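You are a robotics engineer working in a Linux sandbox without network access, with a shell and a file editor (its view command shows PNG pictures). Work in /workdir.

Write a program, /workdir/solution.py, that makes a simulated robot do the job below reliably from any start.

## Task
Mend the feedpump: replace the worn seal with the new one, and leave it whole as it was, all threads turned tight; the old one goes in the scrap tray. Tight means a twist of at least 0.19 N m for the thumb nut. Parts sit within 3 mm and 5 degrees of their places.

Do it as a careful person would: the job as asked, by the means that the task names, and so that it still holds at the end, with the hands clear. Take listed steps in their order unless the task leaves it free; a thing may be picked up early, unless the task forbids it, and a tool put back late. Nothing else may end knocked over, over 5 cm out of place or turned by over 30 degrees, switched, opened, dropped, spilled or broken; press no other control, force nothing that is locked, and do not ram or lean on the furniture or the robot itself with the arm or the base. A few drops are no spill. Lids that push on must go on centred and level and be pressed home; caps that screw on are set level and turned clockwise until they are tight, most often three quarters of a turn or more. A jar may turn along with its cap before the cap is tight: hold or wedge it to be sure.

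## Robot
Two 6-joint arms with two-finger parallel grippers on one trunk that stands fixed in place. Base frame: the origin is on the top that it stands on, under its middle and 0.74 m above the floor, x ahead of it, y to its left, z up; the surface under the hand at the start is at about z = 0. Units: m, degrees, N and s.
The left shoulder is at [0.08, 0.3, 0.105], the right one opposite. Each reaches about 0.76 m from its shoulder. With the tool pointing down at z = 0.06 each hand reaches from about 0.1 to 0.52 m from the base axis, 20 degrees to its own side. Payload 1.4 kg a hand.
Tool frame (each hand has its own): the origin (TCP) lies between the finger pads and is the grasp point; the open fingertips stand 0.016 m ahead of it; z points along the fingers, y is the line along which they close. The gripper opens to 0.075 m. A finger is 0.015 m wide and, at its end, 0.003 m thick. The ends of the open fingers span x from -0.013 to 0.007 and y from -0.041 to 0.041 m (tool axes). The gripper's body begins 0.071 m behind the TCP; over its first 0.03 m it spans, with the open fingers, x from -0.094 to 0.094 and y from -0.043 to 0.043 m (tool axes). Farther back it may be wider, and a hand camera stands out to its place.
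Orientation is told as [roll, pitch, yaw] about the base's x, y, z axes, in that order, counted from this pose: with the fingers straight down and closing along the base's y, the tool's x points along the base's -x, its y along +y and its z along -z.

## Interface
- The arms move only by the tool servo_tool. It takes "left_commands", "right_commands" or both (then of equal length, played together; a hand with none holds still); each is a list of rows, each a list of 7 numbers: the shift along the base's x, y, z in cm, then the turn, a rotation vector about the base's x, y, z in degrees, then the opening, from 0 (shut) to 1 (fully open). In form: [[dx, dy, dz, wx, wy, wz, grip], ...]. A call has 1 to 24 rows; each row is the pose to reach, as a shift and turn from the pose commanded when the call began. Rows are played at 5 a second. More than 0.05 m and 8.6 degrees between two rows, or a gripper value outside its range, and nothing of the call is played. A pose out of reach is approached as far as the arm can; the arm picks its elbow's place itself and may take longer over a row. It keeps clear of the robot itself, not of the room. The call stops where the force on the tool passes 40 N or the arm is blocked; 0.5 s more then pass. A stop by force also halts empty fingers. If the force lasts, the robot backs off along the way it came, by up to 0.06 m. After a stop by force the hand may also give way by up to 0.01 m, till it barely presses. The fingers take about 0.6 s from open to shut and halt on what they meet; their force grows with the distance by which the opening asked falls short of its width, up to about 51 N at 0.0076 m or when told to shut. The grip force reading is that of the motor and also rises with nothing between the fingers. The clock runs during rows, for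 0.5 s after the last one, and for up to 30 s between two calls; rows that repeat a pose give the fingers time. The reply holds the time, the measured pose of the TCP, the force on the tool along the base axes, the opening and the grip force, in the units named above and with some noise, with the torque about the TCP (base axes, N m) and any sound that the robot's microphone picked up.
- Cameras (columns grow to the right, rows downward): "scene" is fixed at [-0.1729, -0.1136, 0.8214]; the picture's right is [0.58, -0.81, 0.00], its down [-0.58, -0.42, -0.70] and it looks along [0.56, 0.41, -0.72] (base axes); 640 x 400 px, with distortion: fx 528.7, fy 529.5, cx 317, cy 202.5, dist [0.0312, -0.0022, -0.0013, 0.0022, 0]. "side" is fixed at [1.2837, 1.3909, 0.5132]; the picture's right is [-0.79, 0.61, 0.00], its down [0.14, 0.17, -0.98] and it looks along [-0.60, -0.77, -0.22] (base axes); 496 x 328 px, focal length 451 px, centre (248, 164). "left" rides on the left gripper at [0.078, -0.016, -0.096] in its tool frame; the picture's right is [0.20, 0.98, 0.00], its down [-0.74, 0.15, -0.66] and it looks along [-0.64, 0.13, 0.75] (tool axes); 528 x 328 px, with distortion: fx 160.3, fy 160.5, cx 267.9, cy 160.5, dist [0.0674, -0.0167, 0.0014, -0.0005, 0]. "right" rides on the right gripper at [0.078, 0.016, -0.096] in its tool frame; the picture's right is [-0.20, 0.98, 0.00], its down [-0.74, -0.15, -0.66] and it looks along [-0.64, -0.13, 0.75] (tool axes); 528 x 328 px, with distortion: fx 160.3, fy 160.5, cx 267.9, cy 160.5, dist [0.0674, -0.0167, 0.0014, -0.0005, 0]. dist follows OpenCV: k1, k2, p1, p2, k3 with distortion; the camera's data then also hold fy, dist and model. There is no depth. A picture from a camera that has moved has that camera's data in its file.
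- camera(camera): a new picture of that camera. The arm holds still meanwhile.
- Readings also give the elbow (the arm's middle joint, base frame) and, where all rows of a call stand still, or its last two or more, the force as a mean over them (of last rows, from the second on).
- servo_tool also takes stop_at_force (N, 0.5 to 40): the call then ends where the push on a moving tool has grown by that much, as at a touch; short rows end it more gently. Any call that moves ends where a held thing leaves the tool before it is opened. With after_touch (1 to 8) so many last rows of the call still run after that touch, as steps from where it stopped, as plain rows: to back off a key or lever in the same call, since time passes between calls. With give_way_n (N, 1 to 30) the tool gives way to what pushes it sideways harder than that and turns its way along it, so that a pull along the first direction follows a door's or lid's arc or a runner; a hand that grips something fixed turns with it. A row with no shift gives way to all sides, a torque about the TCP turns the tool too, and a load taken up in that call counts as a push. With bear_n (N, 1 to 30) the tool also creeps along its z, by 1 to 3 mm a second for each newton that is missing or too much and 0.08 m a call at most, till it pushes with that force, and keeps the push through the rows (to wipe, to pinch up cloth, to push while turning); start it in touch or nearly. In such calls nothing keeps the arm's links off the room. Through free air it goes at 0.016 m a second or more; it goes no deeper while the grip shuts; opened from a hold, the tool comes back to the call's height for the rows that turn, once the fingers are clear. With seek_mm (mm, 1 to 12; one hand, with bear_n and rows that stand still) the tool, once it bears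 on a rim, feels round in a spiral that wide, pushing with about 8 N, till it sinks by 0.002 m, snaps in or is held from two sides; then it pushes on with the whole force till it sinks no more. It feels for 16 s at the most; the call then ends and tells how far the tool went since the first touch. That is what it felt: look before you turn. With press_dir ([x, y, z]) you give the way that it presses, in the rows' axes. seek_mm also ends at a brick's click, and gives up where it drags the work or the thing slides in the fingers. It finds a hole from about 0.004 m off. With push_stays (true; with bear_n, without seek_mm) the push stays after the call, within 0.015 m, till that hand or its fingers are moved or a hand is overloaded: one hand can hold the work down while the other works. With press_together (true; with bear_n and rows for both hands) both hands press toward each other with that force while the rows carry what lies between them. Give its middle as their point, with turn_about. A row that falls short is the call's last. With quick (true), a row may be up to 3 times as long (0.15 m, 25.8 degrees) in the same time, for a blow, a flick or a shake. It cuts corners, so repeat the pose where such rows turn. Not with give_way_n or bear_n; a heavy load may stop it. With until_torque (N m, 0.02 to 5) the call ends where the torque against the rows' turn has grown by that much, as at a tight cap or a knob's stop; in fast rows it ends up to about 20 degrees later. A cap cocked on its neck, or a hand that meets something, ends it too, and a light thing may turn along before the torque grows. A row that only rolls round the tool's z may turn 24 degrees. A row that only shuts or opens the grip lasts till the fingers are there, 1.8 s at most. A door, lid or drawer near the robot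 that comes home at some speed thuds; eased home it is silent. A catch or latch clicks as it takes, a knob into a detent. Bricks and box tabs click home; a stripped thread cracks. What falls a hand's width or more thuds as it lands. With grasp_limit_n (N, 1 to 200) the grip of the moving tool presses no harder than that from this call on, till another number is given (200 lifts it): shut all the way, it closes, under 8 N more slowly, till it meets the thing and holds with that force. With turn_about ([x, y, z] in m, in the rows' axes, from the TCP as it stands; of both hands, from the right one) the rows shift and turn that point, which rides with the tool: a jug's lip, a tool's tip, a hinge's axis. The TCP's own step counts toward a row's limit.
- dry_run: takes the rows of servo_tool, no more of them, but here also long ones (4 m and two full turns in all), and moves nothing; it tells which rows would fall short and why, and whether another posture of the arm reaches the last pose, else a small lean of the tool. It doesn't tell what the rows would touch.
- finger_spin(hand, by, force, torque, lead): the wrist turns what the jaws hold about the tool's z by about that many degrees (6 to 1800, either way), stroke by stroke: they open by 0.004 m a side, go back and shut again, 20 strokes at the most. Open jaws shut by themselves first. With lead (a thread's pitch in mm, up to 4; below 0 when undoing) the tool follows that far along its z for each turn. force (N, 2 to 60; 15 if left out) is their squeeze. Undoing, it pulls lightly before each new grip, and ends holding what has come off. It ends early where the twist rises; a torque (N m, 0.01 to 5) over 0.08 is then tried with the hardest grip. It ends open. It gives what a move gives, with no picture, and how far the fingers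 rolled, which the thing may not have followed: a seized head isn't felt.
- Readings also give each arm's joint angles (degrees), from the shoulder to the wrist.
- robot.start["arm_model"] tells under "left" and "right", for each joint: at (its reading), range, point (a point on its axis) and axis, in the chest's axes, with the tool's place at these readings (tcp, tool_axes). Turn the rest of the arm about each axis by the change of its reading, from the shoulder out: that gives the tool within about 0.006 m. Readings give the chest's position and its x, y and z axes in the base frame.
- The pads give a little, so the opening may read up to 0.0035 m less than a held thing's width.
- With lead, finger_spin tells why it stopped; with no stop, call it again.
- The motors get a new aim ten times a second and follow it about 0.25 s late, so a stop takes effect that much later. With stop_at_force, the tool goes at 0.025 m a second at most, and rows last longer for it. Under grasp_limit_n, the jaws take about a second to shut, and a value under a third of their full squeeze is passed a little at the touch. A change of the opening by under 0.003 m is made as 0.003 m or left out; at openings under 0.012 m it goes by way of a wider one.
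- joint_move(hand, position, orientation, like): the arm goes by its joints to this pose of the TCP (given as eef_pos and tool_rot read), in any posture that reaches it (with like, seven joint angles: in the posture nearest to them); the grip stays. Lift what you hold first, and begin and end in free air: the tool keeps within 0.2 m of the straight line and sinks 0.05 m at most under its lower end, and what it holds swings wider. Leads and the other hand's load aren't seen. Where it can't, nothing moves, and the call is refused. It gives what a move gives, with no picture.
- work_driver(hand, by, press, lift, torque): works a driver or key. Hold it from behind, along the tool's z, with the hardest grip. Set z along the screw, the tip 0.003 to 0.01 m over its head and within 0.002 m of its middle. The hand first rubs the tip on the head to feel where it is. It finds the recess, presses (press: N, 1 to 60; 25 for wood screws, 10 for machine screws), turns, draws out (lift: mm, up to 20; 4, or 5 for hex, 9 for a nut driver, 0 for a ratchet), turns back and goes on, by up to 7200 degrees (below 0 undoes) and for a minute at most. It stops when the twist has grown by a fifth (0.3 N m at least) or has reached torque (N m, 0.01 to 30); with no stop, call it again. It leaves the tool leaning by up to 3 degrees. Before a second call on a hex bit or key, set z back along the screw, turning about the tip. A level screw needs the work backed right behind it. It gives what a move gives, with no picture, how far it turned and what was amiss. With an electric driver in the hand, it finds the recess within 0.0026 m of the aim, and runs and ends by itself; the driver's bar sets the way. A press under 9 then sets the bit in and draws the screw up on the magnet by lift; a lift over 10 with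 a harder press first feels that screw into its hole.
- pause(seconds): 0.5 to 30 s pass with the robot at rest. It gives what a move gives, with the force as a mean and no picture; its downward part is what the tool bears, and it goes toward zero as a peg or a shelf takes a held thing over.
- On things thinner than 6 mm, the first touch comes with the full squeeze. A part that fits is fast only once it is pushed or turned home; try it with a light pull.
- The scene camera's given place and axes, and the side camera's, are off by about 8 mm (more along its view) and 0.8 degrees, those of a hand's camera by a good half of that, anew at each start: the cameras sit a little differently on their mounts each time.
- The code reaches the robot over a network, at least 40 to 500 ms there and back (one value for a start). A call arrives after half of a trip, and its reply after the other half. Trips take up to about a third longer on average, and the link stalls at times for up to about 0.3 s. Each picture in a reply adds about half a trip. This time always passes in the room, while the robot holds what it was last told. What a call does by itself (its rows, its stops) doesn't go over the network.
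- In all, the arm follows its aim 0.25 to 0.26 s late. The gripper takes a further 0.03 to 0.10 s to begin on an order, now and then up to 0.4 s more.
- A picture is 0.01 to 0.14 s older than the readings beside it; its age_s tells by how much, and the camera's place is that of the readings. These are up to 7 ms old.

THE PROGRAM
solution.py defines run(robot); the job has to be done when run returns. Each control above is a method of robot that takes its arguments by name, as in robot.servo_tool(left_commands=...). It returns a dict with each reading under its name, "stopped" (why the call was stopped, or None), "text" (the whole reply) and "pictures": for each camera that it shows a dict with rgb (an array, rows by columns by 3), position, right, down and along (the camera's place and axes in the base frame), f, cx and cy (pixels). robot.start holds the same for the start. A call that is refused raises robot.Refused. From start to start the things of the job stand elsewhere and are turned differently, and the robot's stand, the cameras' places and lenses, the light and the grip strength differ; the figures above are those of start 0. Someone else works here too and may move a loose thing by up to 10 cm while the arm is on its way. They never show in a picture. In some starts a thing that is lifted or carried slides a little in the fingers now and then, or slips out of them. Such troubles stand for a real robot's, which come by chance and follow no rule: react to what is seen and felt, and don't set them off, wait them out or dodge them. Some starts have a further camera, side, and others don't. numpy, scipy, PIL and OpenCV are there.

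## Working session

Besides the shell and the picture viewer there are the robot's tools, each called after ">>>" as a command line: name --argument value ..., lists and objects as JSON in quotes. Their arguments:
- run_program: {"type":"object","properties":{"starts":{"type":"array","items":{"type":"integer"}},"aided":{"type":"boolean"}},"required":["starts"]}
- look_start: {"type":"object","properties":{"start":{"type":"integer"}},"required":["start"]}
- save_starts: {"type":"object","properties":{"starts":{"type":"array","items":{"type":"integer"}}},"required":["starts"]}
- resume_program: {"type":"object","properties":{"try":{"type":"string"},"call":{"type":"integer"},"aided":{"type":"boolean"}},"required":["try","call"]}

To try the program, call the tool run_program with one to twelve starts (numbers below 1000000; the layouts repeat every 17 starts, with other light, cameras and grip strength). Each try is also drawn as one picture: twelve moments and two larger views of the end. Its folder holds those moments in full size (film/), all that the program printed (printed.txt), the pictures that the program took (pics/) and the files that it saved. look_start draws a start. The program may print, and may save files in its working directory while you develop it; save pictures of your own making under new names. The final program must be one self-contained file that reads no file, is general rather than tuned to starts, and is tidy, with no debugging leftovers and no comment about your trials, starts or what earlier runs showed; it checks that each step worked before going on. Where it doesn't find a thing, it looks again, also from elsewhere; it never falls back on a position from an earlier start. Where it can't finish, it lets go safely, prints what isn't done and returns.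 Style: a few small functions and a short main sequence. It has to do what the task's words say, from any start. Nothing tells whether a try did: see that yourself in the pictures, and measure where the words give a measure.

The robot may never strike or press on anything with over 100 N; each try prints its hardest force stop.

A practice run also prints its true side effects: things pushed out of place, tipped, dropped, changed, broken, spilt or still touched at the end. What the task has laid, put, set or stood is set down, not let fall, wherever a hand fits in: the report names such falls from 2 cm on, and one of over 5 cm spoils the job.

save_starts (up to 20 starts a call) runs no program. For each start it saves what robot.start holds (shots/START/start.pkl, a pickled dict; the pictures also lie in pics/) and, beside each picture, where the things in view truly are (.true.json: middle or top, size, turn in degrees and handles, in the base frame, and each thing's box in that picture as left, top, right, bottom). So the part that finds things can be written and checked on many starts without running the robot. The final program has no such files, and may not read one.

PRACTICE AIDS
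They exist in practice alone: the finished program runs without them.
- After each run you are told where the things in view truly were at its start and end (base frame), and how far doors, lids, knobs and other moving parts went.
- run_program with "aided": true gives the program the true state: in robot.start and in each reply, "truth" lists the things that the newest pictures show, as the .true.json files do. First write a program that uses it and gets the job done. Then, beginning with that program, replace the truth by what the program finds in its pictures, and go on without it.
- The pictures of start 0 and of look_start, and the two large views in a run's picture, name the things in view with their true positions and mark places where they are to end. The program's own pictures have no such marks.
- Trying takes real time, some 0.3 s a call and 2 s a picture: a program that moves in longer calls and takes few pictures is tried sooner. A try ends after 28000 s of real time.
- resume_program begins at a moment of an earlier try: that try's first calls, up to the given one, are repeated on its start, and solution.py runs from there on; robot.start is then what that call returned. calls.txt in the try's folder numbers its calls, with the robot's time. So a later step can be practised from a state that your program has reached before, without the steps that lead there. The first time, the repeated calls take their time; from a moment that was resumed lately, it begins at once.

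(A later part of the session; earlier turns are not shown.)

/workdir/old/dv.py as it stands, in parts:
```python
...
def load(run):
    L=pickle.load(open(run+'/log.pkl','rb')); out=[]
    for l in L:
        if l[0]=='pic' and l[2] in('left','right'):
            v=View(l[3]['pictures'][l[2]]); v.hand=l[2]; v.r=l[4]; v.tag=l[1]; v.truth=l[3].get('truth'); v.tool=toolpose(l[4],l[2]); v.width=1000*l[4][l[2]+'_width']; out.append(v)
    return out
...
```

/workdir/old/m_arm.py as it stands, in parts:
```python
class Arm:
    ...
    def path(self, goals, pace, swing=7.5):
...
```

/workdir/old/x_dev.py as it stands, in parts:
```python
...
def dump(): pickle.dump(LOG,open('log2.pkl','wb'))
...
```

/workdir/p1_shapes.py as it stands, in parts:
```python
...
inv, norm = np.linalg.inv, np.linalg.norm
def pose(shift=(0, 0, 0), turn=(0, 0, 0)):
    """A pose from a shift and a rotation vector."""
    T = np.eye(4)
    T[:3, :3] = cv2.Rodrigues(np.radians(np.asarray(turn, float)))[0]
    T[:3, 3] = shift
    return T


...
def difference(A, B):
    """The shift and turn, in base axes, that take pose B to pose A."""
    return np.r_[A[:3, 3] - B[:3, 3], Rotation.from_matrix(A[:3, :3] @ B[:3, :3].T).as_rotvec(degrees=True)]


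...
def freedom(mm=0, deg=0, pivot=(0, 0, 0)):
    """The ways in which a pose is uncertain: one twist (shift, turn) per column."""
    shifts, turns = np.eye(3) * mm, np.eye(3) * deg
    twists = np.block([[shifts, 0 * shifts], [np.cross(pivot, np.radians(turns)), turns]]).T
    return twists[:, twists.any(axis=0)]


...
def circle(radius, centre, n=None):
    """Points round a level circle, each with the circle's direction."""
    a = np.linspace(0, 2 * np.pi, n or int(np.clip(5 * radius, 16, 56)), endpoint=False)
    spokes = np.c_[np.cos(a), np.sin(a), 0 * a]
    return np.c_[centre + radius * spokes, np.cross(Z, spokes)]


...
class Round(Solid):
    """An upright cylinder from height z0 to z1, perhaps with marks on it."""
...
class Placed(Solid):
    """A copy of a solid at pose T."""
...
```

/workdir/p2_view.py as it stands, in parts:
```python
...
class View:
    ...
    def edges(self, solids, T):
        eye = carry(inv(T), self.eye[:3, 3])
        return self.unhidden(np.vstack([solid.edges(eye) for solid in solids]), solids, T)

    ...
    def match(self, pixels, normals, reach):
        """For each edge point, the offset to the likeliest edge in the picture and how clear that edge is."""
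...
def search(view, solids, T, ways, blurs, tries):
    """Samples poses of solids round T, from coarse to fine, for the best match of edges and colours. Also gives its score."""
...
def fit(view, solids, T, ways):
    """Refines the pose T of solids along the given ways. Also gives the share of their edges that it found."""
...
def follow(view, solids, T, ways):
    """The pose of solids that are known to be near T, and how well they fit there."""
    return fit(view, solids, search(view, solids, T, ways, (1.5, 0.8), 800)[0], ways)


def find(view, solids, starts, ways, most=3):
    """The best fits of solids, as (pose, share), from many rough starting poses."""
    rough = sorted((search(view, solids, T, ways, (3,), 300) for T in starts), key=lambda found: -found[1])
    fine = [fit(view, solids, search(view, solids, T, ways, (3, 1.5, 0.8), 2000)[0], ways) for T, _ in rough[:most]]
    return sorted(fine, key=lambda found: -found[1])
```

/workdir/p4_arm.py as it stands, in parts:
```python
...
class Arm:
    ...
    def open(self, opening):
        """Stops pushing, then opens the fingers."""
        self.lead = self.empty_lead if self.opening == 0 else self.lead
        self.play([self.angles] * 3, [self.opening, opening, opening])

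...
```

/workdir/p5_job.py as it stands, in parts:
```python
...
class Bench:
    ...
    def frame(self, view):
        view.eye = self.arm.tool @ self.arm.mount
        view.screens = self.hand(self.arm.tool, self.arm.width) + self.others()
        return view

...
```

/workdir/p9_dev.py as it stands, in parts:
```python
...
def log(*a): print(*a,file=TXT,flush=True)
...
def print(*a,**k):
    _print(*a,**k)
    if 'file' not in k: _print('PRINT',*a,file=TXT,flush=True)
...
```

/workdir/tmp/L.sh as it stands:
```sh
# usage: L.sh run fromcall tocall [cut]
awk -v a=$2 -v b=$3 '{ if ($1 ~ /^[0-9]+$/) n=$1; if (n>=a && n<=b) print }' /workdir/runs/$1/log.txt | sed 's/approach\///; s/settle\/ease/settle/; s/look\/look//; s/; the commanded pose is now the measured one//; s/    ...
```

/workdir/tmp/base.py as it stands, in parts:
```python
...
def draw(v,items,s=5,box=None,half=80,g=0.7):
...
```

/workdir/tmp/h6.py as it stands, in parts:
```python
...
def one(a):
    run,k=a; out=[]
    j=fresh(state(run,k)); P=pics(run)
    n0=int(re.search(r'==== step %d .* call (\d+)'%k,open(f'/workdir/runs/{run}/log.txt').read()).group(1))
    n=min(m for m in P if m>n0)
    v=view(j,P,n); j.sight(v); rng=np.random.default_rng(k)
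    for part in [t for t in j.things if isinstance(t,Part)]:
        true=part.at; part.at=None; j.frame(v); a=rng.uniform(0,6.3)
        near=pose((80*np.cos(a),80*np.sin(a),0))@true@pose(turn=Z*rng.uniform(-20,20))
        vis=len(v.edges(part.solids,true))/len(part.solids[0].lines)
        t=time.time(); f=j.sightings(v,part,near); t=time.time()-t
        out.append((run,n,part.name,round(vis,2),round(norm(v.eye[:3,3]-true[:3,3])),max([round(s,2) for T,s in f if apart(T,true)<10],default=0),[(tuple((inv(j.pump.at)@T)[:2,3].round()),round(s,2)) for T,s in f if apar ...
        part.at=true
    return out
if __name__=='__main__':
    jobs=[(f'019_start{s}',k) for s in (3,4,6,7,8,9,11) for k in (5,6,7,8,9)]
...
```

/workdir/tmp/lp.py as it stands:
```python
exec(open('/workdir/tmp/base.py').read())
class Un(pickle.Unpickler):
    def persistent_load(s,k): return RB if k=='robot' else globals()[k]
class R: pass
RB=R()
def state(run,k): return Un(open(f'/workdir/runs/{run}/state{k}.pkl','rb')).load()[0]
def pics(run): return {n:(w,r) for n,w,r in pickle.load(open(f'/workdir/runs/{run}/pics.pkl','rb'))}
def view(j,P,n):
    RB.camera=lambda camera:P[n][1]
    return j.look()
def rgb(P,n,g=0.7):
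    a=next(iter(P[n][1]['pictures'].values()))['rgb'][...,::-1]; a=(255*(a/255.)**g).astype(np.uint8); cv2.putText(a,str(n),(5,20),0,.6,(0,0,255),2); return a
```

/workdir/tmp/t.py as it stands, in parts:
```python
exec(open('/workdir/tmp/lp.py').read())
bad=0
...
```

```bash
cd /workdir && grep -h "sight " runs/020_start*/log.txt | python3 -c "
import sys,re,numpy as np
R=[]
for l in sys.stdin:
    m=re.search(r'sight (\w+) \[(.*?)\] bias \[(.*?)\]',l); s=[float(x) for x in m.group(2).split(',')]; b=np.array([float(x) for x in m.group(3).split()])
    R.append((m.group(1)=='True',max(s[-2:]),np.linalg.norm(b[:3]),np.linalg.norm(b[3:])))
R=np.array(R); print(len(R),R[:,0].mean())
T=R[R[:,0]>0]
for lo in np.arange(.4,.95,.05):
    x=T[(T[:,1]>=lo)&(T[:,1]<lo+.05)]
    if len(x): print('%.2f'%lo,len(x),np.percentile(x[:,2],[50,90,100]).round(1),np.percentile(x[:,3],[50,90,100]).round(1))
"
cat > tmp/v3.py <<'EOF'
exec(open('/workdir/tmp/lp.py').read())
run='020_start24'; j=state(run,6); P=pics(run); v=view(j,P,135)
j.arm.width=34.2; j.frame(v)
print(j.arm.bias, j.arm.offsets)
pump=j.pump; T0=pump.at; to=inv(T0)
a,sa=follow(v,pump.solids,T0,freedom(1.5,0.4,(to@j.arm.tool)[:3,3]))
b,sb=find(v,pump.solids,[T0],freedom(8,3,(to@v.eye)[:3,3]))[0]
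print(sa,sb,difference(inv(a)@j.arm.tool,to@j.arm.tool),difference(inv(b)@j.arm.tool,to@j.arm.tool))
ims=[draw(v,[(v.edges(pump.solids,T),T)],s=2.4,half=160) for T in (T0,a,b)]
cv2.imwrite('/workdir/tmp/a.png',np.hstack(ims[::2]))
EOF
python3 tmp/v3.py; grep "sight " runs/020_start24/log.txt | head -20 | cut -c1-120
```

```text
555 0.9261261261261261
0.40 8 [2.9 4.1 5.6] [0.3 1.  1.2]
0.45 28 [ 2.2  8.8 18.3] [0.7 3.  4. ]
0.50 57 [ 1.4  4.  16.6] [0.5 1.1 2.4]
0.55 115 [ 1.5  3.4 30.7] [0.4 0.9 4.4]
0.60 95 [1.2 2.3 4.7] [0.3 0.7 2.2]
0.65 100 [1.  1.9 7.8] [0.3 0.6 3.4]
0.70 76 [1.  2.1 3.3] [0.3 0.5 1.4]
0.75 28 [0.8 1.5 3.4] [0.3 0.5 0.7]
0.80 18 [0.8 1.9 3.4] [0.3 0.5 0.6]
0.85 7 [1.7 2.5 2.6] [0.4 0.7 0.8]
[-5.33 -6.35  1.73  2.99 -2.48  0.8 ] [-0.1  -1.93  1.64 -1.28  0.82 -1.32]
0.4685910642147064 0.4235484004020691 [-2.4  -0.45  0.33  0.09 -0.43  0.06] [ 0.84 -0.67  0.67  0.18  0.97  0.44]
     . sight True [0.61, 0.56, 0.61, 0.56, 0.61, 0.61] bias [-0. -0.  0.  0. -0.  0.]
     . sight True [0.64, 0.64] bias [-0.  -0.4 -0.2  0.1  0.1 -0.2]
     . sight True [0.61, 0.61] bias [ 0.3  1.1 -0.3  0.1 -0.2  0. ]
     . sight True [0.62, 0.62] bias [ 1.6  0.8 -0.6  0.   0.3  0.1]
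     . sight True [0.64, 0.64] bias [ 1.3  0.  -0.7  0.   0.3  0.1]
     . sight True [0.62, 0.61] bias [ 1.  -1.8  0.1  0.2  0.2 -0.4]
     . sight True [0.63] bias [ 0.6 -0.8 -0.6  0.2  0.2 -0.2]
     . sight True [0.62] bias [ 0.3 -0.2 -0.4  0.   0.2  0. ]
     . sight True [0.65] bias [ 1.3 -0.1 -1.  -0.2  0.1 -0.1]
     . sight True [0.59, 0.59] bias [ 0.9  1.8 -0.3  0.   0.5 -0.1]
     . sight True [0.64] bias [-1.5 -2.9 -0.1  0.1 -0.1 -0. ]
     . sight True [0.66] bias [-2.6 -3.8  0.2  0.2 -0.1 -0. ]
     . sight True [0.44, 0.48] bias [-5.3 -6.3  1.7  3.  -2.5  0.8]
     . sight True [0.47, 0.42] bias [-3.5 -3.7  1.5  2.6 -2.2  0.8]
     . sight True [0.55, 0.6] bias [-2.6  0.4 -3.9  1.1 -0.3  0.2]
     . sight True [0.35, 0.48] bias [-2.7 11.1 -4.  -2.7 -1.7 -0.3]
     . sight True [0.37, 0.8, 0.8, 0.26, 0.36, 0.66] bias [-0.3  7.6 -1.8 -2.8 -1.8 -0.4]
     . sight True [0.8, 0.8, 0.59, 0.6, 0.47, 0.48] bias [-3.5  7.3 -1.  -2.1 -1.6 -0.4]
     . sight True [0.48, 0.47] bias [-2.5  7.1 -1.3 -2.4 -1.6 -0.3]
     . sight False [0.55, 0.28, 0.28, 0.3, 0.0, 0.0] bias [-2.5  7.1 -1.3 -2.4 -1.6 -0.3]
```

View /workdir/tmp/a.png

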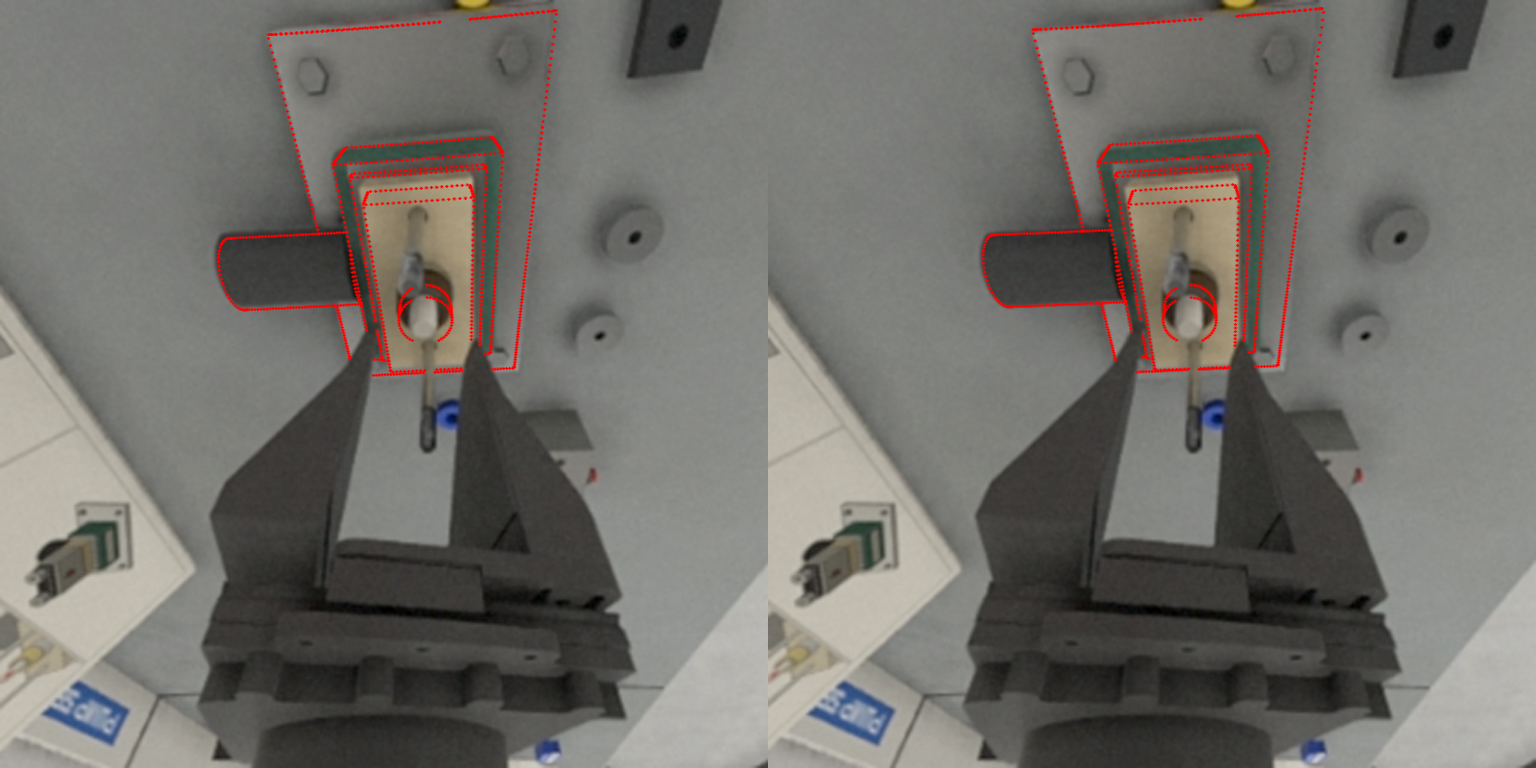

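```bash
cd /workdir && sh tmp/L.sh 020_start40 160 200 175 | tail -n +4; echo; sh tmp/L.sh 020_start35 176 222 175 'settle lead|set_down|let_go' 
```

```text
162 PIC hunt/lookouts/ 
 . sight True [0.72, 0.72, 0.29, 0.22, 0.56, 0.53] bias [ 2.2 3.2 -0.3 -0.5 0.4 0.5]
 . hunt pump head [0.33, 0.77, 0.76, 0.14, 0.77, 0.24] [-167.1 -81.4 0. ][0. 0. 0.5]
REHEARSE pump head [2.2 4.9 0. 0. 0. 1.3] 6
163 t457 pick_up/travel [ 52.9 -88.3 43.5][ 0.5 0.2 -120.8] F [4 1 1] w33.3 g0 
164 t460 pick_up/settle [ 52.9 -88.3 42.1][ -0.2 0. -120.4] F [1 1 0] w33.3 g0 
 . settle lead [ 0. 0. -0.1 0.1 -0. -0.1] miss [ 0.6 0.4 0.6 0. -0.2 0.1]
165 PIC pick_up/look_at/ 
 . sight True [0.69] bias [ 0.2 -0. 0.5 0.5 0.4 -0.1]
 . check new seal True [0.86, 0.86, 0.86] [ 53.8 -92.4 0. ][ 0. 0. -45.6]
166 t463 pick_up/touch_down/ease [ 54.5 -91.7 17.1][ 0.3 -0.7 -120.6] F [0 0 2] w33.3 g1 stopped in row 8 (left hand): the force on the tool passed its limit at 40 N (the read
PRINT fit the new seal: stopped in row 8 (left hand): the force on the tool passed its limit at 40 N (the readings are from after the stop)
167 t464 recover/open [ 53.2 -90.6 17.2][ -0.1 -0.7 -120.6] F [0 0 0] w43.2 g0 
168 t466 recover/rise/move [ 55.6 -91.4 36.6][ 0.8 -0.8 -120.7] F [ 0 1 -2] w43.2 g0 
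169 t467 pick_up/travel [ 53.7 -92. 38.5][ 0.2 -0.6 -120.5] F [ 1 0 -1] w33.3 g0 
170 t470 pick_up/settle [ 53.9 -92.5 40.1][ 0.1 -0.1 -120.8] F [-1 0 -1] w33.3 g0 
 . settle lead [ 0. -0.3 -0.1 0.2 -0. 0.2] miss [-0.2 0.1 -1.4 0. 0.1 -0.2]
171 PIC pick_up/look_at/ 
 . sight True [0.66] bias [ 0.3 0.1 1. 0.6 0.4 -0.1]
 . check new seal True [0.85, 0.85, 0.85] [ 53.9 -92.3 0. ][ 0. 0. -45.6]
172 t475 pick_up/touch_down/ease [ 52.6 -91.7 17.8][ -0.5 0.1 -120.6] F [-2 0 4] w33.3 g0 
 . touch_down 1.3
173 PIC pick_up/ 
 . check new seal True [0.75, 0.75, 0.75] [ 54.3 -91. 1.3][ 0. 0. -45.6]
174 t479 pick_up/ease [ 53.1 -91.1 17.9][ -0.1 -0.1 -120.3] F [ 0 -1 0] w33.3 g0 
175 t480 pick_up/hold/shut [ 53.1 -91. 17.9][ -0.2 -0.2 -120.3] F [0 1 1] w19.2 g55 
 . hold new seal part in tool [ 0.7 -0. 16.6]
176 t481 pick_up/lift/move [ 56. -92.1 33.1][ 0.6 -0.2 -120.4] F [ 0 1 -1] w19.2 g55 
177 t483 put_on/align/travel/move [ 54.3 -91.2 68.4][ 0.7 -0.2 -120.3] F [ 1 -1 -2] w19.2 g55 
178 t485 put_on/align/travel [ -0.3 -1. 163.1][ -1. -0.6 -163.8] F [-1 1 -1] w19.2 g55 
179 t486 put_on/align/travel/move [ -0.7 -0.7 128.7][ -0.3 -0.2 -164. ] F [2 0 1] w19.2 g55 
180 t489 put_on/align/settle [ -0.1 -0.3 114.8][ -0. -0.1 -164.6] F [ 0 0 -1] w19.2 g55 
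 . settle lead [-0.1 -0.3 -0. 0. -0.1 0.1] miss [-0.4 -0.3 -0.1 0.1 0.2 0.1]
181 PIC put_on/align/see_pump/ | TRUTH new seal [ 0. -0. 102. 150. 0.]
 . sight True [0.67] bias [-0. -1.2 -0.1 0.5 0.2 -0. ]
 . align new seal [0.8] in tool [ 0.2 -0.2 16.6] at [ 0.3 1. 96.9][ 0. 0.8 -89.8]
182 t493 put_on/ease [ 0.3 -0.2 106.6][ 0.1 -0.2 -164.5] F [ 0 1 -1] w19.2 g55 
183 t497 put_on/touch_down/ease [ 0.7 0.3 86.8][ -0.2 -0.3 -164.7] F [0 0 2] w19.2 g55 
 . touch_down 0.2
184 t498 put_on/let_go/open [ 1.2 0.5 87.1][ -0.2 -0.2 -164.6] F [1 0 0] w33.3 g0 
185 t500 put_on/let_go/rise/move [ 1.7 -0.4 104.8][ 0.3 0.1 -164.6] F [-1 0 -1] w33.3 g0 
==== step 8 fit the seal collar call 185 cpu 48
186 t502 pick_up/travel/move [ -0.3 0.7 173.2][ -1.9 -1.2 -164.3] F [-2 1 -3] w33.3 g0 
187 t504 pick_up/travel [ 18. -161.4 40.4][ 0.2 0.4 179.2] F [4 1 2] w33.3 g0 
188 t507 pick_up/settle [ 18.1 -161.4 40.4][ -0. 0.1 179.2] F [-1 0 0] w33.3 g0 
 . settle lead [ 0. -0.2 -0.2 0.2 -0. 0.1] miss [-0.3 -0.4 -0.1 -0.1 0. 0.2]
189 PIC pick_up/look_at/ | TRUTH new seal [ 0. -0. 75. 150. 0.]
 . sight True [0.48, 0.51] bias [ 3. 1.1 3.7 0.5 1. -0.6]
 . check seal collar True [0.9, 0.9, 0.9] [ 9.8 -159.8 0. ][ 0. 0. 28.9]
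190 t512 pick_up/touch_down/ease [ 8.1 -159.4 20.7][ -0. -0.5 178.7] F [-2 0 7] w33.3 g0 
 . touch_down 4.2
191 PIC pick_up/ 
 . check seal collar True [0.75, 0.75, 0.75] [ 11.5 -158.7 4.2][ 0. 0. 28.9]
192 t516 pick_up/ease [ 10.7 -158.8 21.3][ 0.2 -0.2 178.7] F [0 1 0] w33.3 g0 
193 t517 pick_up/hold/shut [ 10.5 -159.1 21.3][ 0.2 -0.2 178.8] F [0 0 0] w20.8 g55 
 . hold seal collar part in tool [ 1.1 0. 17. ]
194 t518 pick_up/lift/move [ 12.2 -159.8 35.9][ 0.4 0.6 178.8] F [ 0 0 -2] w20.8 g55 
195 t521 put_on/align/travel [ 0.4 -2.1 177.7][ -1.4 -2.2 164.8] F [-5 1 -4] w20.8 g55 
196 t522 put_on/align/travel/move [ 0.6 0.1 131.3][ -0.5 -0.5 164.8] F [2 0 2] w20.8 g55 
197 t525 put_on/align/settle [ 0.4 -0.1 116.9][ 0.2 -0.3 164.9] F [-1 0 0] w20.8 g55 
198 t528 put_on/align/settle [ -1.6 0.4 116.4][ 0.3 -0.2 164.8] F [ 0 -1 2] w20.8 g55 
199 t531 put_on/align/settle [ -1. 0.8 116.4][ -0.2 -0.3 165.1] F [-1 -1 1] w20.8 g55 
200 t534 put_on/align/settle [ -1.1 0.6 116.4][ 0.1 -0.4 164.7] F [0 0 2] w20.8 g55 
 . settle lead [-0. 0.4 0.2 -0.2 0.2 0.1] miss [ 0.2 -0.1 1.1 -0. -0.2 -0.2]

176 t527 pick_up/hold/shut [-192.8 -82.2 24.9][ 0.2 -0.3 57.8] F [ 1 -1 -1] w19.9 g56 
 . hold new seal part in tool [ 0.6 -0. 16.8]
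177 t529 pick_up/lift/move [-191.4 -83.5 36.8][-0.4 -0.3 57.9] F [ 0 -1 -2] w19.9 g55 
178 t532 pick_up/lift/settle [-191.8 -83.2 42. ][-0.2 -0.3 57.7] F [0 0 0] w19.8 g56 
179 t536 put_on/align/travel [ 1.2 0.9 192.1][ 2.1 -0.5 15.5] F [-2 1 -2] w19.8 g56 
180 t537 put_on/align/travel/move [ -3.4 3.4 133.6][ 2.1 0.8 15.4] F [3 0 2] w19.8 g56 
181 t540 put_on/align/settle [ -2.5 8.2 120.4][ 2.6 -0. 15. ] F [ 1 -1 0] w19.8 g56 
182 t543 put_on/align/settle [ -1.6 8.3 117.7][ 1.9 -0.4 14.8] F [ 2 -1 3] w19.8 g56 
183 t547 put_on/align/settle [ -1.6 8. 117.6][ 2.1 -0.3 14.8] F [ 3 -2 2] w19.8 g56 
PRINT fit the new seal: something is in the hand's way
184 t548 recover/lift/move [ -0.9 3.2 133.9][ 0.8 -0.2 14.9] F [-1 0 -3] w19.8 g56 
 . free_spot [-120. -60. 0.][ 0. 0. 45.]
 . touch_down 7.5
193 t571 pick_up/travel [-121.7 -60.4 40.4][ 0.2 -0.4 149.9] F [-1 -1 -1] w32.8 g0 
194 t574 pick_up/settle [-121.7 -59.6 41. ][ 0. -0.1 149.7] F [-1 -1 0] w32.8 g0 
195 PIC pick_up/look_at/ | TRUTH new seal [-109.6 -48.8 5. -180. 0. ]
 . sight True [0.19, 0.61] bias [-1.1 1. -0.8 -1.6 -1.4 -0.4]
 . check new seal True [0.84, 0.84, 0.84] [-110.4 -50.5 0. ][ 0. 0. 45.]
196 t578 pick_up/travel/move [-110.3 -52.1 41.9][ -3.1 -2.5 150.3] F [-1 0 -1] w32.8 g0 
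197 t580 pick_up/travel [-109.7 -47.6 43.2][ -0.7 -0.2 164.4] F [-3 0 -1] w32.8 g0 
198 t583 pick_up/settle [-110.4 -50.7 41.5][ 0. 0.3 165. ] F [0 0 0] w32.8 g0 
199 PIC pick_up/look_at/ 
 . sight True [0.7] bias [-0.1 -0.3 -0.3 -1.1 -0.9 -0.2]
 . check new seal True [0.8, 0.8, 0.8] [-110.4 -49.3 0. ][ 0. 0. 45.]
200 t589 pick_up/touch_down/ease [-111.3 -48.2 16.7][ -0.3 -0.5 165.1] F [0 0 2] w32.8 g0 
 . touch_down 0.2
201 PIC pick_up/ 
 . check new seal True [0.75, 0.75, 0.75] [-110.1 -49.2 0.2][ 0. 0. 45.]
202 t593 pick_up/ease [-111. -48.7 17.1][ -0.2 -0.3 165.1] F [-1 0 1] w32.8 g0 
203 t595 pick_up/hold/shut [-111. -48.7 17.1][ -0.3 -0.3 165.1] F [1 1 1] w19.3 g56 
 . hold new seal part in tool [ 1. -0. 16.9]
204 t596 pick_up/lift/move [-108.5 -49.7 30.5][ 0.1 0.4 164.9] F [-1 1 -1] w19.3 g56 
205 t599 pick_up/lift/settle [-110.2 -49. 35. ][ 0.1 0.2 165. ] F [1 0 0] w19.3 g56 
206 t601 put_on/align/travel/move [-110.6 -48.5 64.4][ 0.1 0.1 165.1] F [ 0 0 -2] w19.2 g56 
207 t604 put_on/align/travel [ -2.1 -4.7 211.7][-11.5 -10.4 166.3] F [ 0 0 -2] w19.2 g56 
208 t606 put_on/align/travel/move [ -0.2 -1.4 132.8][ -1.2 -0.6 165.2] F [2 0 2] w19.2 g56 
209 t609 put_on/align/settle [ -0.8 -0.9 115.2][ -0.3 -0.5 165.1] F [ 0 0 -1] w19.2 g56 
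210 PIC put_on/align/see_pump/ | TRUTH new seal [ 0. -0. 103. -180. 1.]
 . sight True [0.69] bias [ 0.6 -0.1 -0.8 -0.3 0.1 0.1]
 . align new seal [0.82] in tool [ 0.7 -0. 16.9] at [-0.7 -0.5 97.8][-1.6 0.3 45.5]
211 t613 put_on/ease [ -1. -0.3 105.6][ 0. -1.3 165.1] F [0 1 0] w19.2 g57 
212 t617 put_on/touch_down/ease [-0.2 0.2 86.6][ -0.3 -1.3 165.1] F [1 0 2] w19.2 g56 
 . touch_down -0.2
==== step 8 fit the seal collar call 214 cpu 53
215 t623 pick_up/travel/move [ -0. -1. 192.5][ -6.5 -7.1 165.7] F [ 2 -1 0] w33.2 g0 
216 t626 pick_up/travel [-116.6 4.9 96.4][ -0.6 -0.3 -136. ] F [3 0 2] w33.2 g0 
217 t628 pick_up/travel/move [-118.1 6.2 46.3][ -0.6 -0.3 -135.9] F [0 1 1] w33.2 g0 
218 t631 pick_up/settle [-117.1 5. 41.4][ 0. -0.1 -135.6] F [-1 0 1] w33.2 g0 
219 PIC pick_up/look_at/ | TRUTH support ring [ 0.7 0.7 66. 0. 0. ]; new seal [ 0.7 0.7 75. -180. 0. ]
 . sight True [0.55, 0.56] bias [ 1.3 -0.9 0.4 -0.3 -0.1 -0.3]
 . check seal collar True [0.89, 0.89, 0.89] [-122.3 2.3 0. ][ 0. 0. 59.5]
220 t635 pick_up/touch_down/ease [-119. 4.7 17.5][ -0.1 -0.2 -135.4] F [ 1 -1 0] w33.2 g0 stopped in row 8 (left hand): the force on the tool passed its limit at 40 N (the rea
PRINT fit the seal collar: stopped in row 8 (left hand): the force on the tool passed its limit at 40 N (the readings are from after the stop)
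221 t637 recover/open [-116.6 2.3 17.5][ 0.8 -0.1 -135.5] F [-1 0 2] w43.1 g0 
222 t638 recover/rise/move [-115.8 0.5 35.3][ 1.5 -0. -135.4] F [-3 -2 -1] w43.2 g0 
```

```bash
cd /workdir && sh tmp/L.sh 020_start35 140 175 150 'travel|settle' | grep -v PIC | head -30; echo; sh tmp/L.sh 020_start40 200 226 150 'xxx' | tail -n +2 | head -40
```

```text
 . sight True [0.71] bias [ 1.4 0.2 -1.9 0.7 -0.2 0.5]
 . check scrap tray True [0.81, 0.81, 0.81] [198.3 1.4 -0.2][0. 0. 0.4]
146 t446 scrap/set_down/touch_down/ease [199.2 3.7 22.5][ -0.8 0.4 -179.5] F [0 0 3] w19.3 g56 
 . touch_down -0.1
147 t448 scrap/set_down/let_go/open [199.3 3.8 22.7][ -0.8 0.4 -179.5] F [-1 1 0] w33.4 g0 
148 t449 scrap/set_down/let_go/rise/move [199.1 3.1 39.8][ -0.6 0.4 -179.6] F [ 0 0 -2] w33.4 g0 
==== step 7 fit the new seal call 148 cpu 30
 . sight True [0.63] bias [-0.3 0.3 1.2 -0.3 -0.2 -0.2]
 . sight True [0.71, 0.42, 0.72, 0.57, 0.58, 0.52] bias [ 0.4 -0.2 1.4 -0.4 -0. -0.5]
 . sight True [0.36, 0.33, 0.34, 0.24, 0.21, 0.64] bias [-1.2 1.2 0.8 -0.2 -0.2 -0.2]
 . hunt thumb nut [0.77, 0.47, 0.77, 0.46, 0.49, 0.46] [-62.7 -97.7 0. ][ 0. 0. 136.2]
REHEARSE thumb nut [ 2.2 0.9 0. 0. 0. -14.2] 12
 . sight False [0.76] bias [-1.2 1.2 0.8 -0.2 -0.2 -0.2]
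 . sight False [0.56, 0.42, 0.26, 0.72, 0.0, 0.0] bias [-1.2 1.2 0.8 -0.2 -0.2 -0.2]
 . sight True [0.69, 0.7, 0.66, 0.17, 0.59, 0.48] bias [-0.2 -0.1 0.8 -0.2 0.4 0.1]
 . hunt pump head [0.59, 0.6, 0.23, 0.17, 0.23, 0.22] [-123.3 -181. 0. ][0. 0. 0.3]
REHEARSE pump head [-2.5 0.7 0. 0. 0. 0.5] 6
 . sight True [0.5, 0.55] bias [ 2.4 14.3 8. 1. 2.3 -0.6]
 . check new seal True [0.49, 0.49, 0.49] [-189.4 -77.4 0. ][ 0. 0. -46.7]
 . sight True [0.53, 0.53] bias [ 1.8 15.1 6.6 0.8 2.2 -0.7]
 . check new seal True [0.49, 0.49, 0.49] [-189.9 -77.9 0. ][ 0. 0. -47.3]
173 t521 pick_up/touch_down/ease [-191. -77.7 24.6][ 1.2 0.1 58. ] F [-1 -1 6] w33.4 g0 
 . touch_down 8.1
 . check new seal True [0.92, 0.92, 0.92] [-192.8 -82.8 8.1][ 0. 0. -47.3]
175 t526 pick_up/ease [-193.3 -82. 25. ][ 0.4 -0.3 57.8] F [ 1 -1 0] w33.4 g0 

 . settle lead [-0. 0.4 0.2 -0.2 0.2 0.1] miss [ 0.2 -0.1 1.1 -0. -0.2 -0.2]
201 PIC put_on/align/see_pump/ | TRUTH seal collar [ 4.2 -1.4 100. 16. 1. ]
 . sight True [0.73] bias [-0.5 -0.9 0.3 0.1 -0.1 0. ]
202 t538 put_on/align/settle [ -1.7 0.6 111.4][ 0.9 -0.6 164.9] F [-2 1 0] w20.8 g56 
203 t540 put_on/align/settle [ -1.9 0.3 115. ][ 1. -0.7 164.8] F [2 2 0] w20.8 g55 
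 . settle lead [ 0. -0.2 -0. 0.1 -0. 0.2] miss [ 0.1 0.6 -0.3 0.2 0.2 -0.1]
204 PIC put_on/align/see_pump/ | TRUTH seal collar [ -0.7 -0.7 102. 16. 2. ]
 . sight True [0.7, 0.5, 0.54] bias [-4.4 -4.4 -0.4 0.6 -0.9 0.2]
205 t544 put_on/align/settle [ -0.4 0.3 115.6][ -0.1 -0.5 164.9] F [-3 0 -1] w20.8 g55 
 . settle lead [-0.1 0.1 -0.4 0.3 -0. 0. ] miss [-0.9 -0.7 0.2 -0. -0.1 0. ]
206 PIC put_on/align/see_pump/ | TRUTH seal collar [ -4.9 -0.7 104. 16. 1. ]
 . sight True [0.77, 0.55, 0.57] bias [-3. -2.5 -0.5 0.4 -1. 0.3]
207 t548 put_on/align/settle [ -3.1 0.7 115.4][ -0.1 -0.2 164.8] F [0 1 0] w20.8 g55 
208 t551 put_on/align/settle [ -0.4 -0.2 114.3][ 0.2 -0.2 165. ] F [ 1 -1 2] w20.8 g55 
209 t554 put_on/align/settle [ -1.6 0.6 114.9][ -0.1 -0.3 164.8] F [0 0 0] w20.8 g55 
 . settle lead [-0. -0.3 -0.2 0.1 -0. 0.2] miss [ 0.2 -0.1 -0.4 -0. -0. -0.1]
210 PIC put_on/align/see_pump/ | TRUTH seal collar [ -3.5 0.7 103. 15. 2. ]
 . sight True [0.74, 0.54, 0.54] bias [-3.1 -2.4 -0.4 0.4 -0.9 0.2]
 . align seal collar [0.73] in tool [ 1.6 -0.1 17. ] at [ 0.1 0.5 97.9][ 0.8 -0.2 14.8]
211 t558 put_on/ease [ -1.2 1.3 112.2][ -0. -0.8 164.8] F [0 0 2] w20.8 g55 
212 t561 put_on/ease [ -1.7 1.2 112.1][ 0.2 -0.3 164.8] F [-1 -1 1] w20.8 g56 
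213 t564 put_on/ease [ -1.9 1. 111.8][ -0.2 -0.4 165. ] F [1 0 2] w20.8 g54 
214 t566 put_on/ease [ -1.8 0.7 111.9][ -0.3 -0.7 165.1] F [1 0 4] w20.8 g56 
215 t569 put_on/ease [ -1. 0.8 112.2][ -0.2 -0.9 164.9] F [2 0 4] w20.8 g55 
216 t572 put_on/ease [ -0.7 1.2 112.1][ -0. -0.9 165.1] F [0 0 3] w20.8 g55 
217 t575 put_on/ease [ -0.7 1.7 112. ][ 0.5 -0.5 164.9] F [2 0 3] w20.8 g55 
218 t578 put_on/ease [ -1.8 1.4 111.8][ 0.3 0.1 165. ] F [1 0 3] w20.8 g55 
219 t581 put_on/ease [ -2.7 0.4 112. ][ -0.2 -0. 164.9] F [0 0 3] w20.8 g55 
220 t584 put_on/ease [ -2.1 -0.3 112. ][ -0.6 -0.8 165. ] F [0 0 3] w20.8 g55 
221 t587 put_on/ease [ -0.4 -0.2 111.8][ -0.5 -1.1 165.1] F [0 0 3] w20.8 g55 
222 t590 put_on/ease [ 0.4 1.5 112. ][ 0.3 -0.8 165.1] F [1 1 4] w20.8 g55 
223 t592 put_on/ease [ 0. 1.6 111.9][ 0.8 -0.3 164.8] F [0 0 2] w20.8 g55 
PRINT fit the seal collar: the seal collar did not go on
224 t594 recover/lift/move [ -0. 1.2 118.3][ 0.9 -0.3 164.9] F [-4 -1 -2] w20.8 g55 
 . free_spot [ 20. -100. 0.][ 0. 0. 30.]
225 t596 recover/set_down/travel/move [ 0.8 3.1 182.2][ -4. -7. 165.3] F [2 0 0] w20.8 g55 
226 t597 recover/set_down/travel [ 18.2 -98.6 52.9][ 0.5 0.2 179.2] F [4 0 0] w20.8 g55 
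```

```bash
cd /workdir && cat > tmp/v3.py <<'EOF'
exec(open('/workdir/tmp/lp.py').read())
run='020_start40'; j=state(run,8); P=pics(run); j1=state(run,1)
j.arm.offsets=j1.arm.offsets; j.arm.bias=np.zeros(6); j.pump.at=j1.pump.at; ims=[]
extra=np.vstack([circle(6.5,(x,y,12)) for x in(-72,72) for y in(-42,42)])
for n in (201,204,189):
    j.arm.width=21 if n>200 else 33; v=view(j,P,n)
    pump=j.pump; T0=pump.at; to=inv(T0); W=freedom(1.5,0.4,(to@j.arm.tool)[:3,3])
    t=time.time(); res=[fit(v,pump.solids,T0,W)]; t1=time.time(); res+=[follow(v,pump.solids,T0,W)]; t2=time.time()
    rng=np.random.default_rng(0)
    res+=[fit(v,pump.solids,T0@pose(*(2*W@rng.standard_normal(6)).reshape(2,3)),W) for _ in range(20)]
    print(n,t1-t,t2-t1,len(v.edges(pump.solids,T0)))
    for k,(a,s) in sorted(enumerate(res),key=lambda r:-r[1][1]):
        if k<2 or s>0.52: print('  ',k,round(s,2),difference(inv(a)@j.arm.tool,to@j.arm.tool))
    a=max(res,key=lambda r:r[1])[0]
    posts=[Placed(Round(r,z0,z1),pose(X*x)) for x,r,z0,z1 in [(0,11,62,70),(0,4.5,70,95.3),(28,2.5,62,126),(-28,2.5,62,126)]]
    ims.append(draw(v,[(v.edges(pump.solids,a),a),(v.edges(posts,a),a),(extra,a)],s=3.2,half=110,box=(280,110) if n>200 else None))
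cv2.imwrite('/workdir/tmp/a.png',np.hstack(ims[1:]))
EOF
python3 tmp/v3.py
```

```text
201 0.06178474426269531 0.12032842636108398 929
   21 0.71 [ 0.49  0.62 -0.51  0.    0.04 -0.1 ]
   2 0.71 [ 0.85  0.53 -0.23  0.03  0.27 -0.04]
   18 0.71 [ 0.77  0.4  -0.13  0.14  0.2  -0.07]
   1 0.7 [ 0.84  0.51 -0.17  0.04  0.25  0.  ]
   0 0.7 [ 0.81  0.51 -0.17  0.04  0.23 -0.01]
   14 0.7 [ 0.49  0.29 -0.97  0.32  0.11 -0.11]
   7 0.7 [ 0.84  0.6  -0.11 -0.03  0.24 -0.04]
   8 0.7 [ 1.01  0.8  -0.2  -0.19  0.38 -0.19]
   11 0.69 [ 1.29  0.54 -0.28  0.04  0.49  0.06]
   6 0.52 [-4.21  0.46 -0.05  0.12  0.3   0.04]
204 0.05685544013977051 0.10792875289916992 873
   7 0.72 [ 0.28  0.62 -1.04 -0.04  0.15  0.02]
   8 0.71 [ 0.59  0.73 -1.14 -0.1   0.5  -0.04]
   2 0.71 [ 0.12  0.5  -1.32  0.07  0.09  0.02]
   0 0.7 [-0.01  0.48 -1.3   0.07 -0.03  0.02]
   21 0.68 [-0.32  0.55 -1.42  0.05 -0.25 -0.05]
   1 0.68 [ 0.86  0.6  -1.   -0.04  0.42  0.12]
   6 0.54 [-3.92  0.49 -0.97  0.11  0.38 -0.01]
   3 0.54 [-3.83  0.4  -1.01  0.17  0.46  0.01]
   4 0.53 [ 5.99  0.53 -0.68  0.05  0.98  0.14]
189 0.03926849365234375 0.08636164665222168 546
   1 0.43 [-3.38 -1.23  2.55  0.1  -0.12 -0.04]
   0 0.32 [-1.47  0.1   0.54  0.1   0.1   0.26]
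```

View /workdir/tmp/a.png

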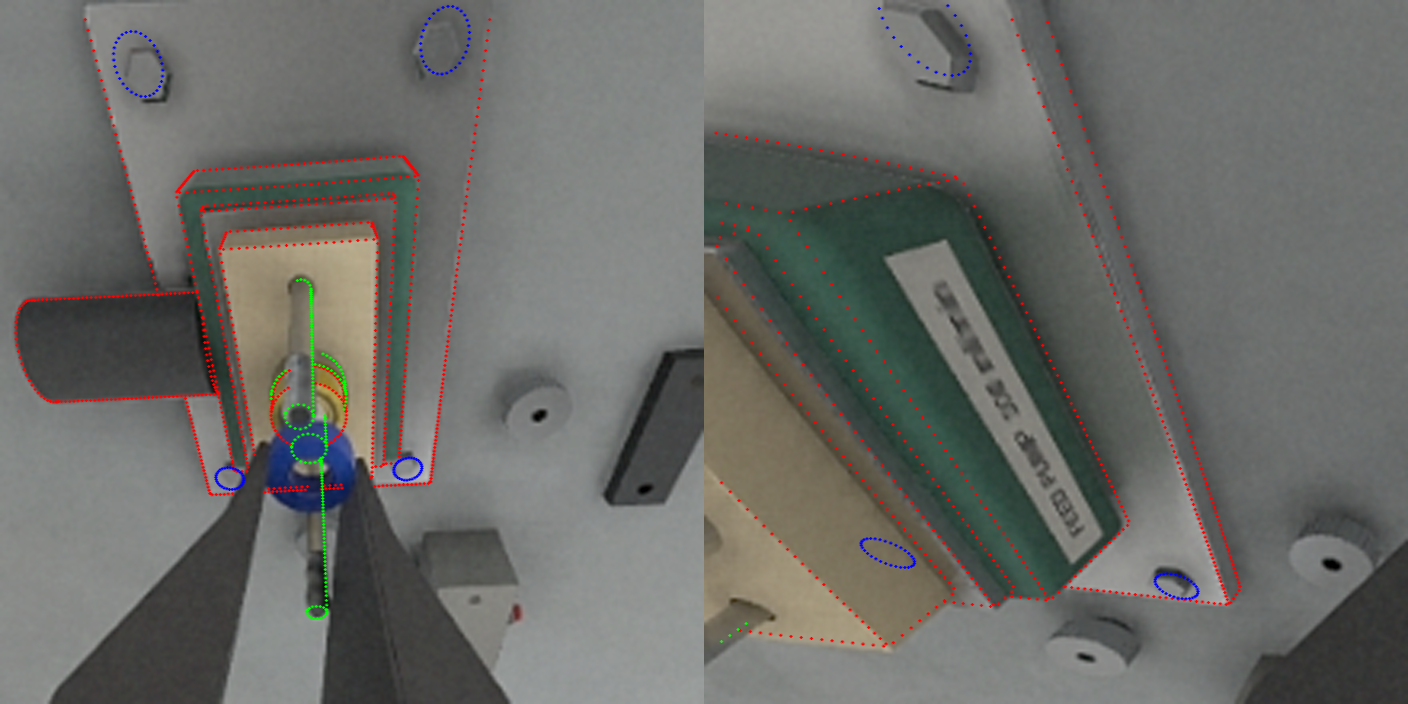

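```bash
cd /workdir && cat > tmp/s1.py <<'EOF'
exec(open('/workdir/tmp/lp.py').read())
import re
from multiprocessing import Pool
def items(run):
    k=0; w=75; out=[]
    for l in open(f'/workdir/runs/{run}/log.txt'):
        m=re.match(r'==== step (\d+)',l)
        if m: k=int(m.group(1))
        m=re.search(r' w([\d.]+) g',l)
        if m: w=float(m.group(1))
        m=re.match(r'(\d+) PIC (\S+)',l)
        if m and k>0: out.append((int(m.group(1)),m.group(2),k,w))
    return out
def setup(run):
    P=pics(run); j1=state(run,1); S={}
    for n,where,k,w in items(run):
        if k not in S: S[k]=state(run,k)
        j=S[k]; j.arm.offsets=j1.arm.offsets; j.arm.bias=np.zeros(6); j.pump.at=j1.pump.at; j.arm.width=w; j.held=None
        if n in P and j.arm.hand in P[n][1]['pictures']: yield n,where,k,j,view(j,P,n)
def one(run):
    out=[]
    for n,where,k,j,v in setup(run):
        if not ('see_pump' in where or 'look_at' in where or 'lookouts' in where): continue
        pump=j.pump; T0=pump.at; to=inv(T0); W=freedom(1.5,0.4,(to@j.arm.tool)[:3,3])
        res=[fit(v,pump.solids,T0@pose(s),W) for s in (0*X,3*X,-3*X,3*Y,-3*Y,3*Z,-3*Z)]+[follow(v,pump.solids,T0,W)]
        out.append((run,n,where,k,len(v.edges(pump.solids,T0)),[(s,difference(inv(a)@j.arm.tool,to@j.arm.tool)) for a,s in res]))
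    return out
if __name__=='__main__':
    runs=sorted(os.path.basename(d) for d in glob.glob('/workdir/runs/020_*'))
    with Pool(2) as p: res=sum(p.map(one,runs),[])
    pickle.dump(res,open('/workdir/tmp/s1.pkl','wb'))
EOF
cd tmp && time OMP_NUM_THREADS=1 python3 s1.py; cat > s2.py <<'EOF'
import pickle,numpy as np
np.set_printoptions(precision=2,suppress=True,linewidth=200)
R=pickle.load(open('/workdir/tmp/s1.pkl','rb'))
for cat in('see_pump','look_at','lookouts'):
    r=[x for x in R if cat in x[2] and (cat!='look_at' or 'lookouts' not in x[2]) and x[4]>200]
    best=[max(x[5],key=lambda f:f[0]) for x in r]
    s=np.array([b[0] for b in best]); d=np.array([b[1] for b in best])
    print(cat,len(r),'share pct',np.percentile(s,[0,5,25,50,100]),'edges',np.percentile([x[4] for x in r],[0,25,50,100]))
    print('  rms',np.sqrt((d**2).mean(0)),'max',np.abs(d).max(0))
    for name,i in(('plain',0),('follow',7)):
        print('  ',name,'wrong',sum(np.linalg.norm((x[5][i][1]-b[1])[:3])>1.5 and x[5][i][0]<b[0]-0.03 for x,b in zip(r,best)))
    if cat=='see_pump':
        for x,b in zip(r,best):
            rival=max([f[0] for f in x[5] if np.linalg.norm((f[1]-b[1])[:3])>2],default=0)
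            if b[0]<0.52 or b[0]-rival<0.05 or np.linalg.norm(b[1][:3])>4.5: print('    ',x[0][4:],x[1],x[3],x[2][:22],x[4],round(b[0],2),round(rival,2),b[1].round(1))
EOF
python3 s2.py
```

```text
see_pump 302 share pct [0.45 0.52 0.59 0.64 0.78] edges [ 713.  935. 1028. 1430.]
  rms [1.24 1.06 0.84 0.25 0.25 0.17] max [4.48 4.18 2.32 0.8  1.01 0.5 ]
   plain wrong 7
   follow wrong 4
     start0 379 12 screw_down/surround/se 1095 0.51 0.35 [ 1.5  4.2 -1.2 -0.4 -0.  -0.2]
     start0 452 14 screw_down/surround/se 1402 0.51 0.4 [ 0.7  1.6 -0.8 -0.1  0.3 -0.1]
     start12 71 2 unscrew/grasp/see_pump 1364 0.53 0.49 [-1.1  1.1 -0.3 -0.5 -1.  -0.3]
     start12 184 7 put_on/align/see_pump/ 915 0.48 0.32 [ 0.8  1.9 -0.8 -0.3 -0.3 -0.3]
     start12 186 7 put_on/align/see_pump/ 921 0.51 0.33 [ 0.7  1.9 -0.6 -0.2 -0.3 -0.2]
     start12 188 7 put_on/align/see_pump/ 998 0.49 0.45 [ 0.6  2.  -0.7 -0.3 -0.3 -0.2]
     start12 211 8 put_on/align/see_pump/ 1011 0.46 0.31 [ 0.6  1.   0.4 -0.3 -0.4 -0.3]
     start12 214 8 put_on/align/see_pump/ 1051 0.52 0.4 [ 0.6  1.6 -0.6 -0.3 -0.3 -0.2]
     start12 218 8 put_on/align/see_pump/ 1021 0.51 0.33 [ 1.3  1.6 -1.  -0.2 -0.3 -0.3]
     start12 262 10 put_on/align/see_pump/ 863 0.45 0.34 [ 1.6  0.8 -0.7 -0.4  0.1  0.1]
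     start12 264 10 put_on/align/see_pump/ 910 0.47 0.32 [ 1.3  0.2 -0.9 -0.2  0.2  0.1]
     start12 287 11 put_on/align/see_pump/ 968 0.58 0.58 [-0.3  0.5 -0.8 -0.6  0.4 -0.1]
     start12 297 12 screw_down/surround/se 1057 0.48 0.4 [-1.   0.9 -2.2 -0.8 -0.1 -0. ]
     start12 326 12 screw_down/check_nut/s 1219 0.51 0.46 [-0.9 -0.7 -1.2  0.2  0.5 -0.2]
     start12 387 14 screw_down/check_nut/s 1247 0.5 0.3 [-0.3  0.7 -0.9  0.2  0.3  0.1]
     start14 361 14 screw_down/surround/se 1317 0.71 0.67 [ 0.8 -0.2 -0.2 -0.   0.3 -0.1]
     start15 36 1 unscrew/grasp/see_pump 1133 0.49 0.36 [ 0.6  0.   1.8  0.4  0.1 -0. ]
     start15 369 11 put_on/align/see_pump/ 966 0.51 0.4 [-1.4 -0.1 -0.6 -0.2 -0.5 -0.1]
     start15 378 12 screw_down/surround/se 1023 0.52 0.33 [-1.9 -0.3 -0.5 -0.1 -0.7 -0.1]
     start24 101 4 grasp/see_pump/look/lo 872 0.66 0.56 [ 4.5  0.9 -0.4 -0.5  0.2 -0.1]
     start30 200 7 put_on/align/see_pump/ 952 0.61 0.56 [ 0.5  1.  -0.9  0.1  0.1 -0.1]
     start40 382 11 put_on/align/see_pump/ 1011 0.64 0.61 [ 0.1  0.6 -1.1  0.1 -0.1 -0.2]
     start40 439 11 put_on/align/see_pump/ 1262 0.62 0.61 [ 0.8  1.5 -0.9  0.6 -0.1  0. ]
look_at 74 share pct [0.19 0.41 0.48 0.53 0.74] edges [ 208.   445.   681.5 1132. ]
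  rms [1.85 1.93 1.8  0.36 0.34 0.31] max [3.94 5.28 4.95 0.81 0.79 0.84]
   plain wrong 40
   follow wrong 7
lookouts 76 share pct [0.4  0.45 0.53 0.59 0.77] edges [ 211.    497.25  689.   1059.  ]
  rms [1.74 1.66 2.31 0.4  0.27 0.28] max [4.34 4.08 7.15 1.32 0.62 0.97]
   plain wrong 25
   follow wrong 5
real	2m29.920s
user	4m53.080s
sys	0m2.469s
```

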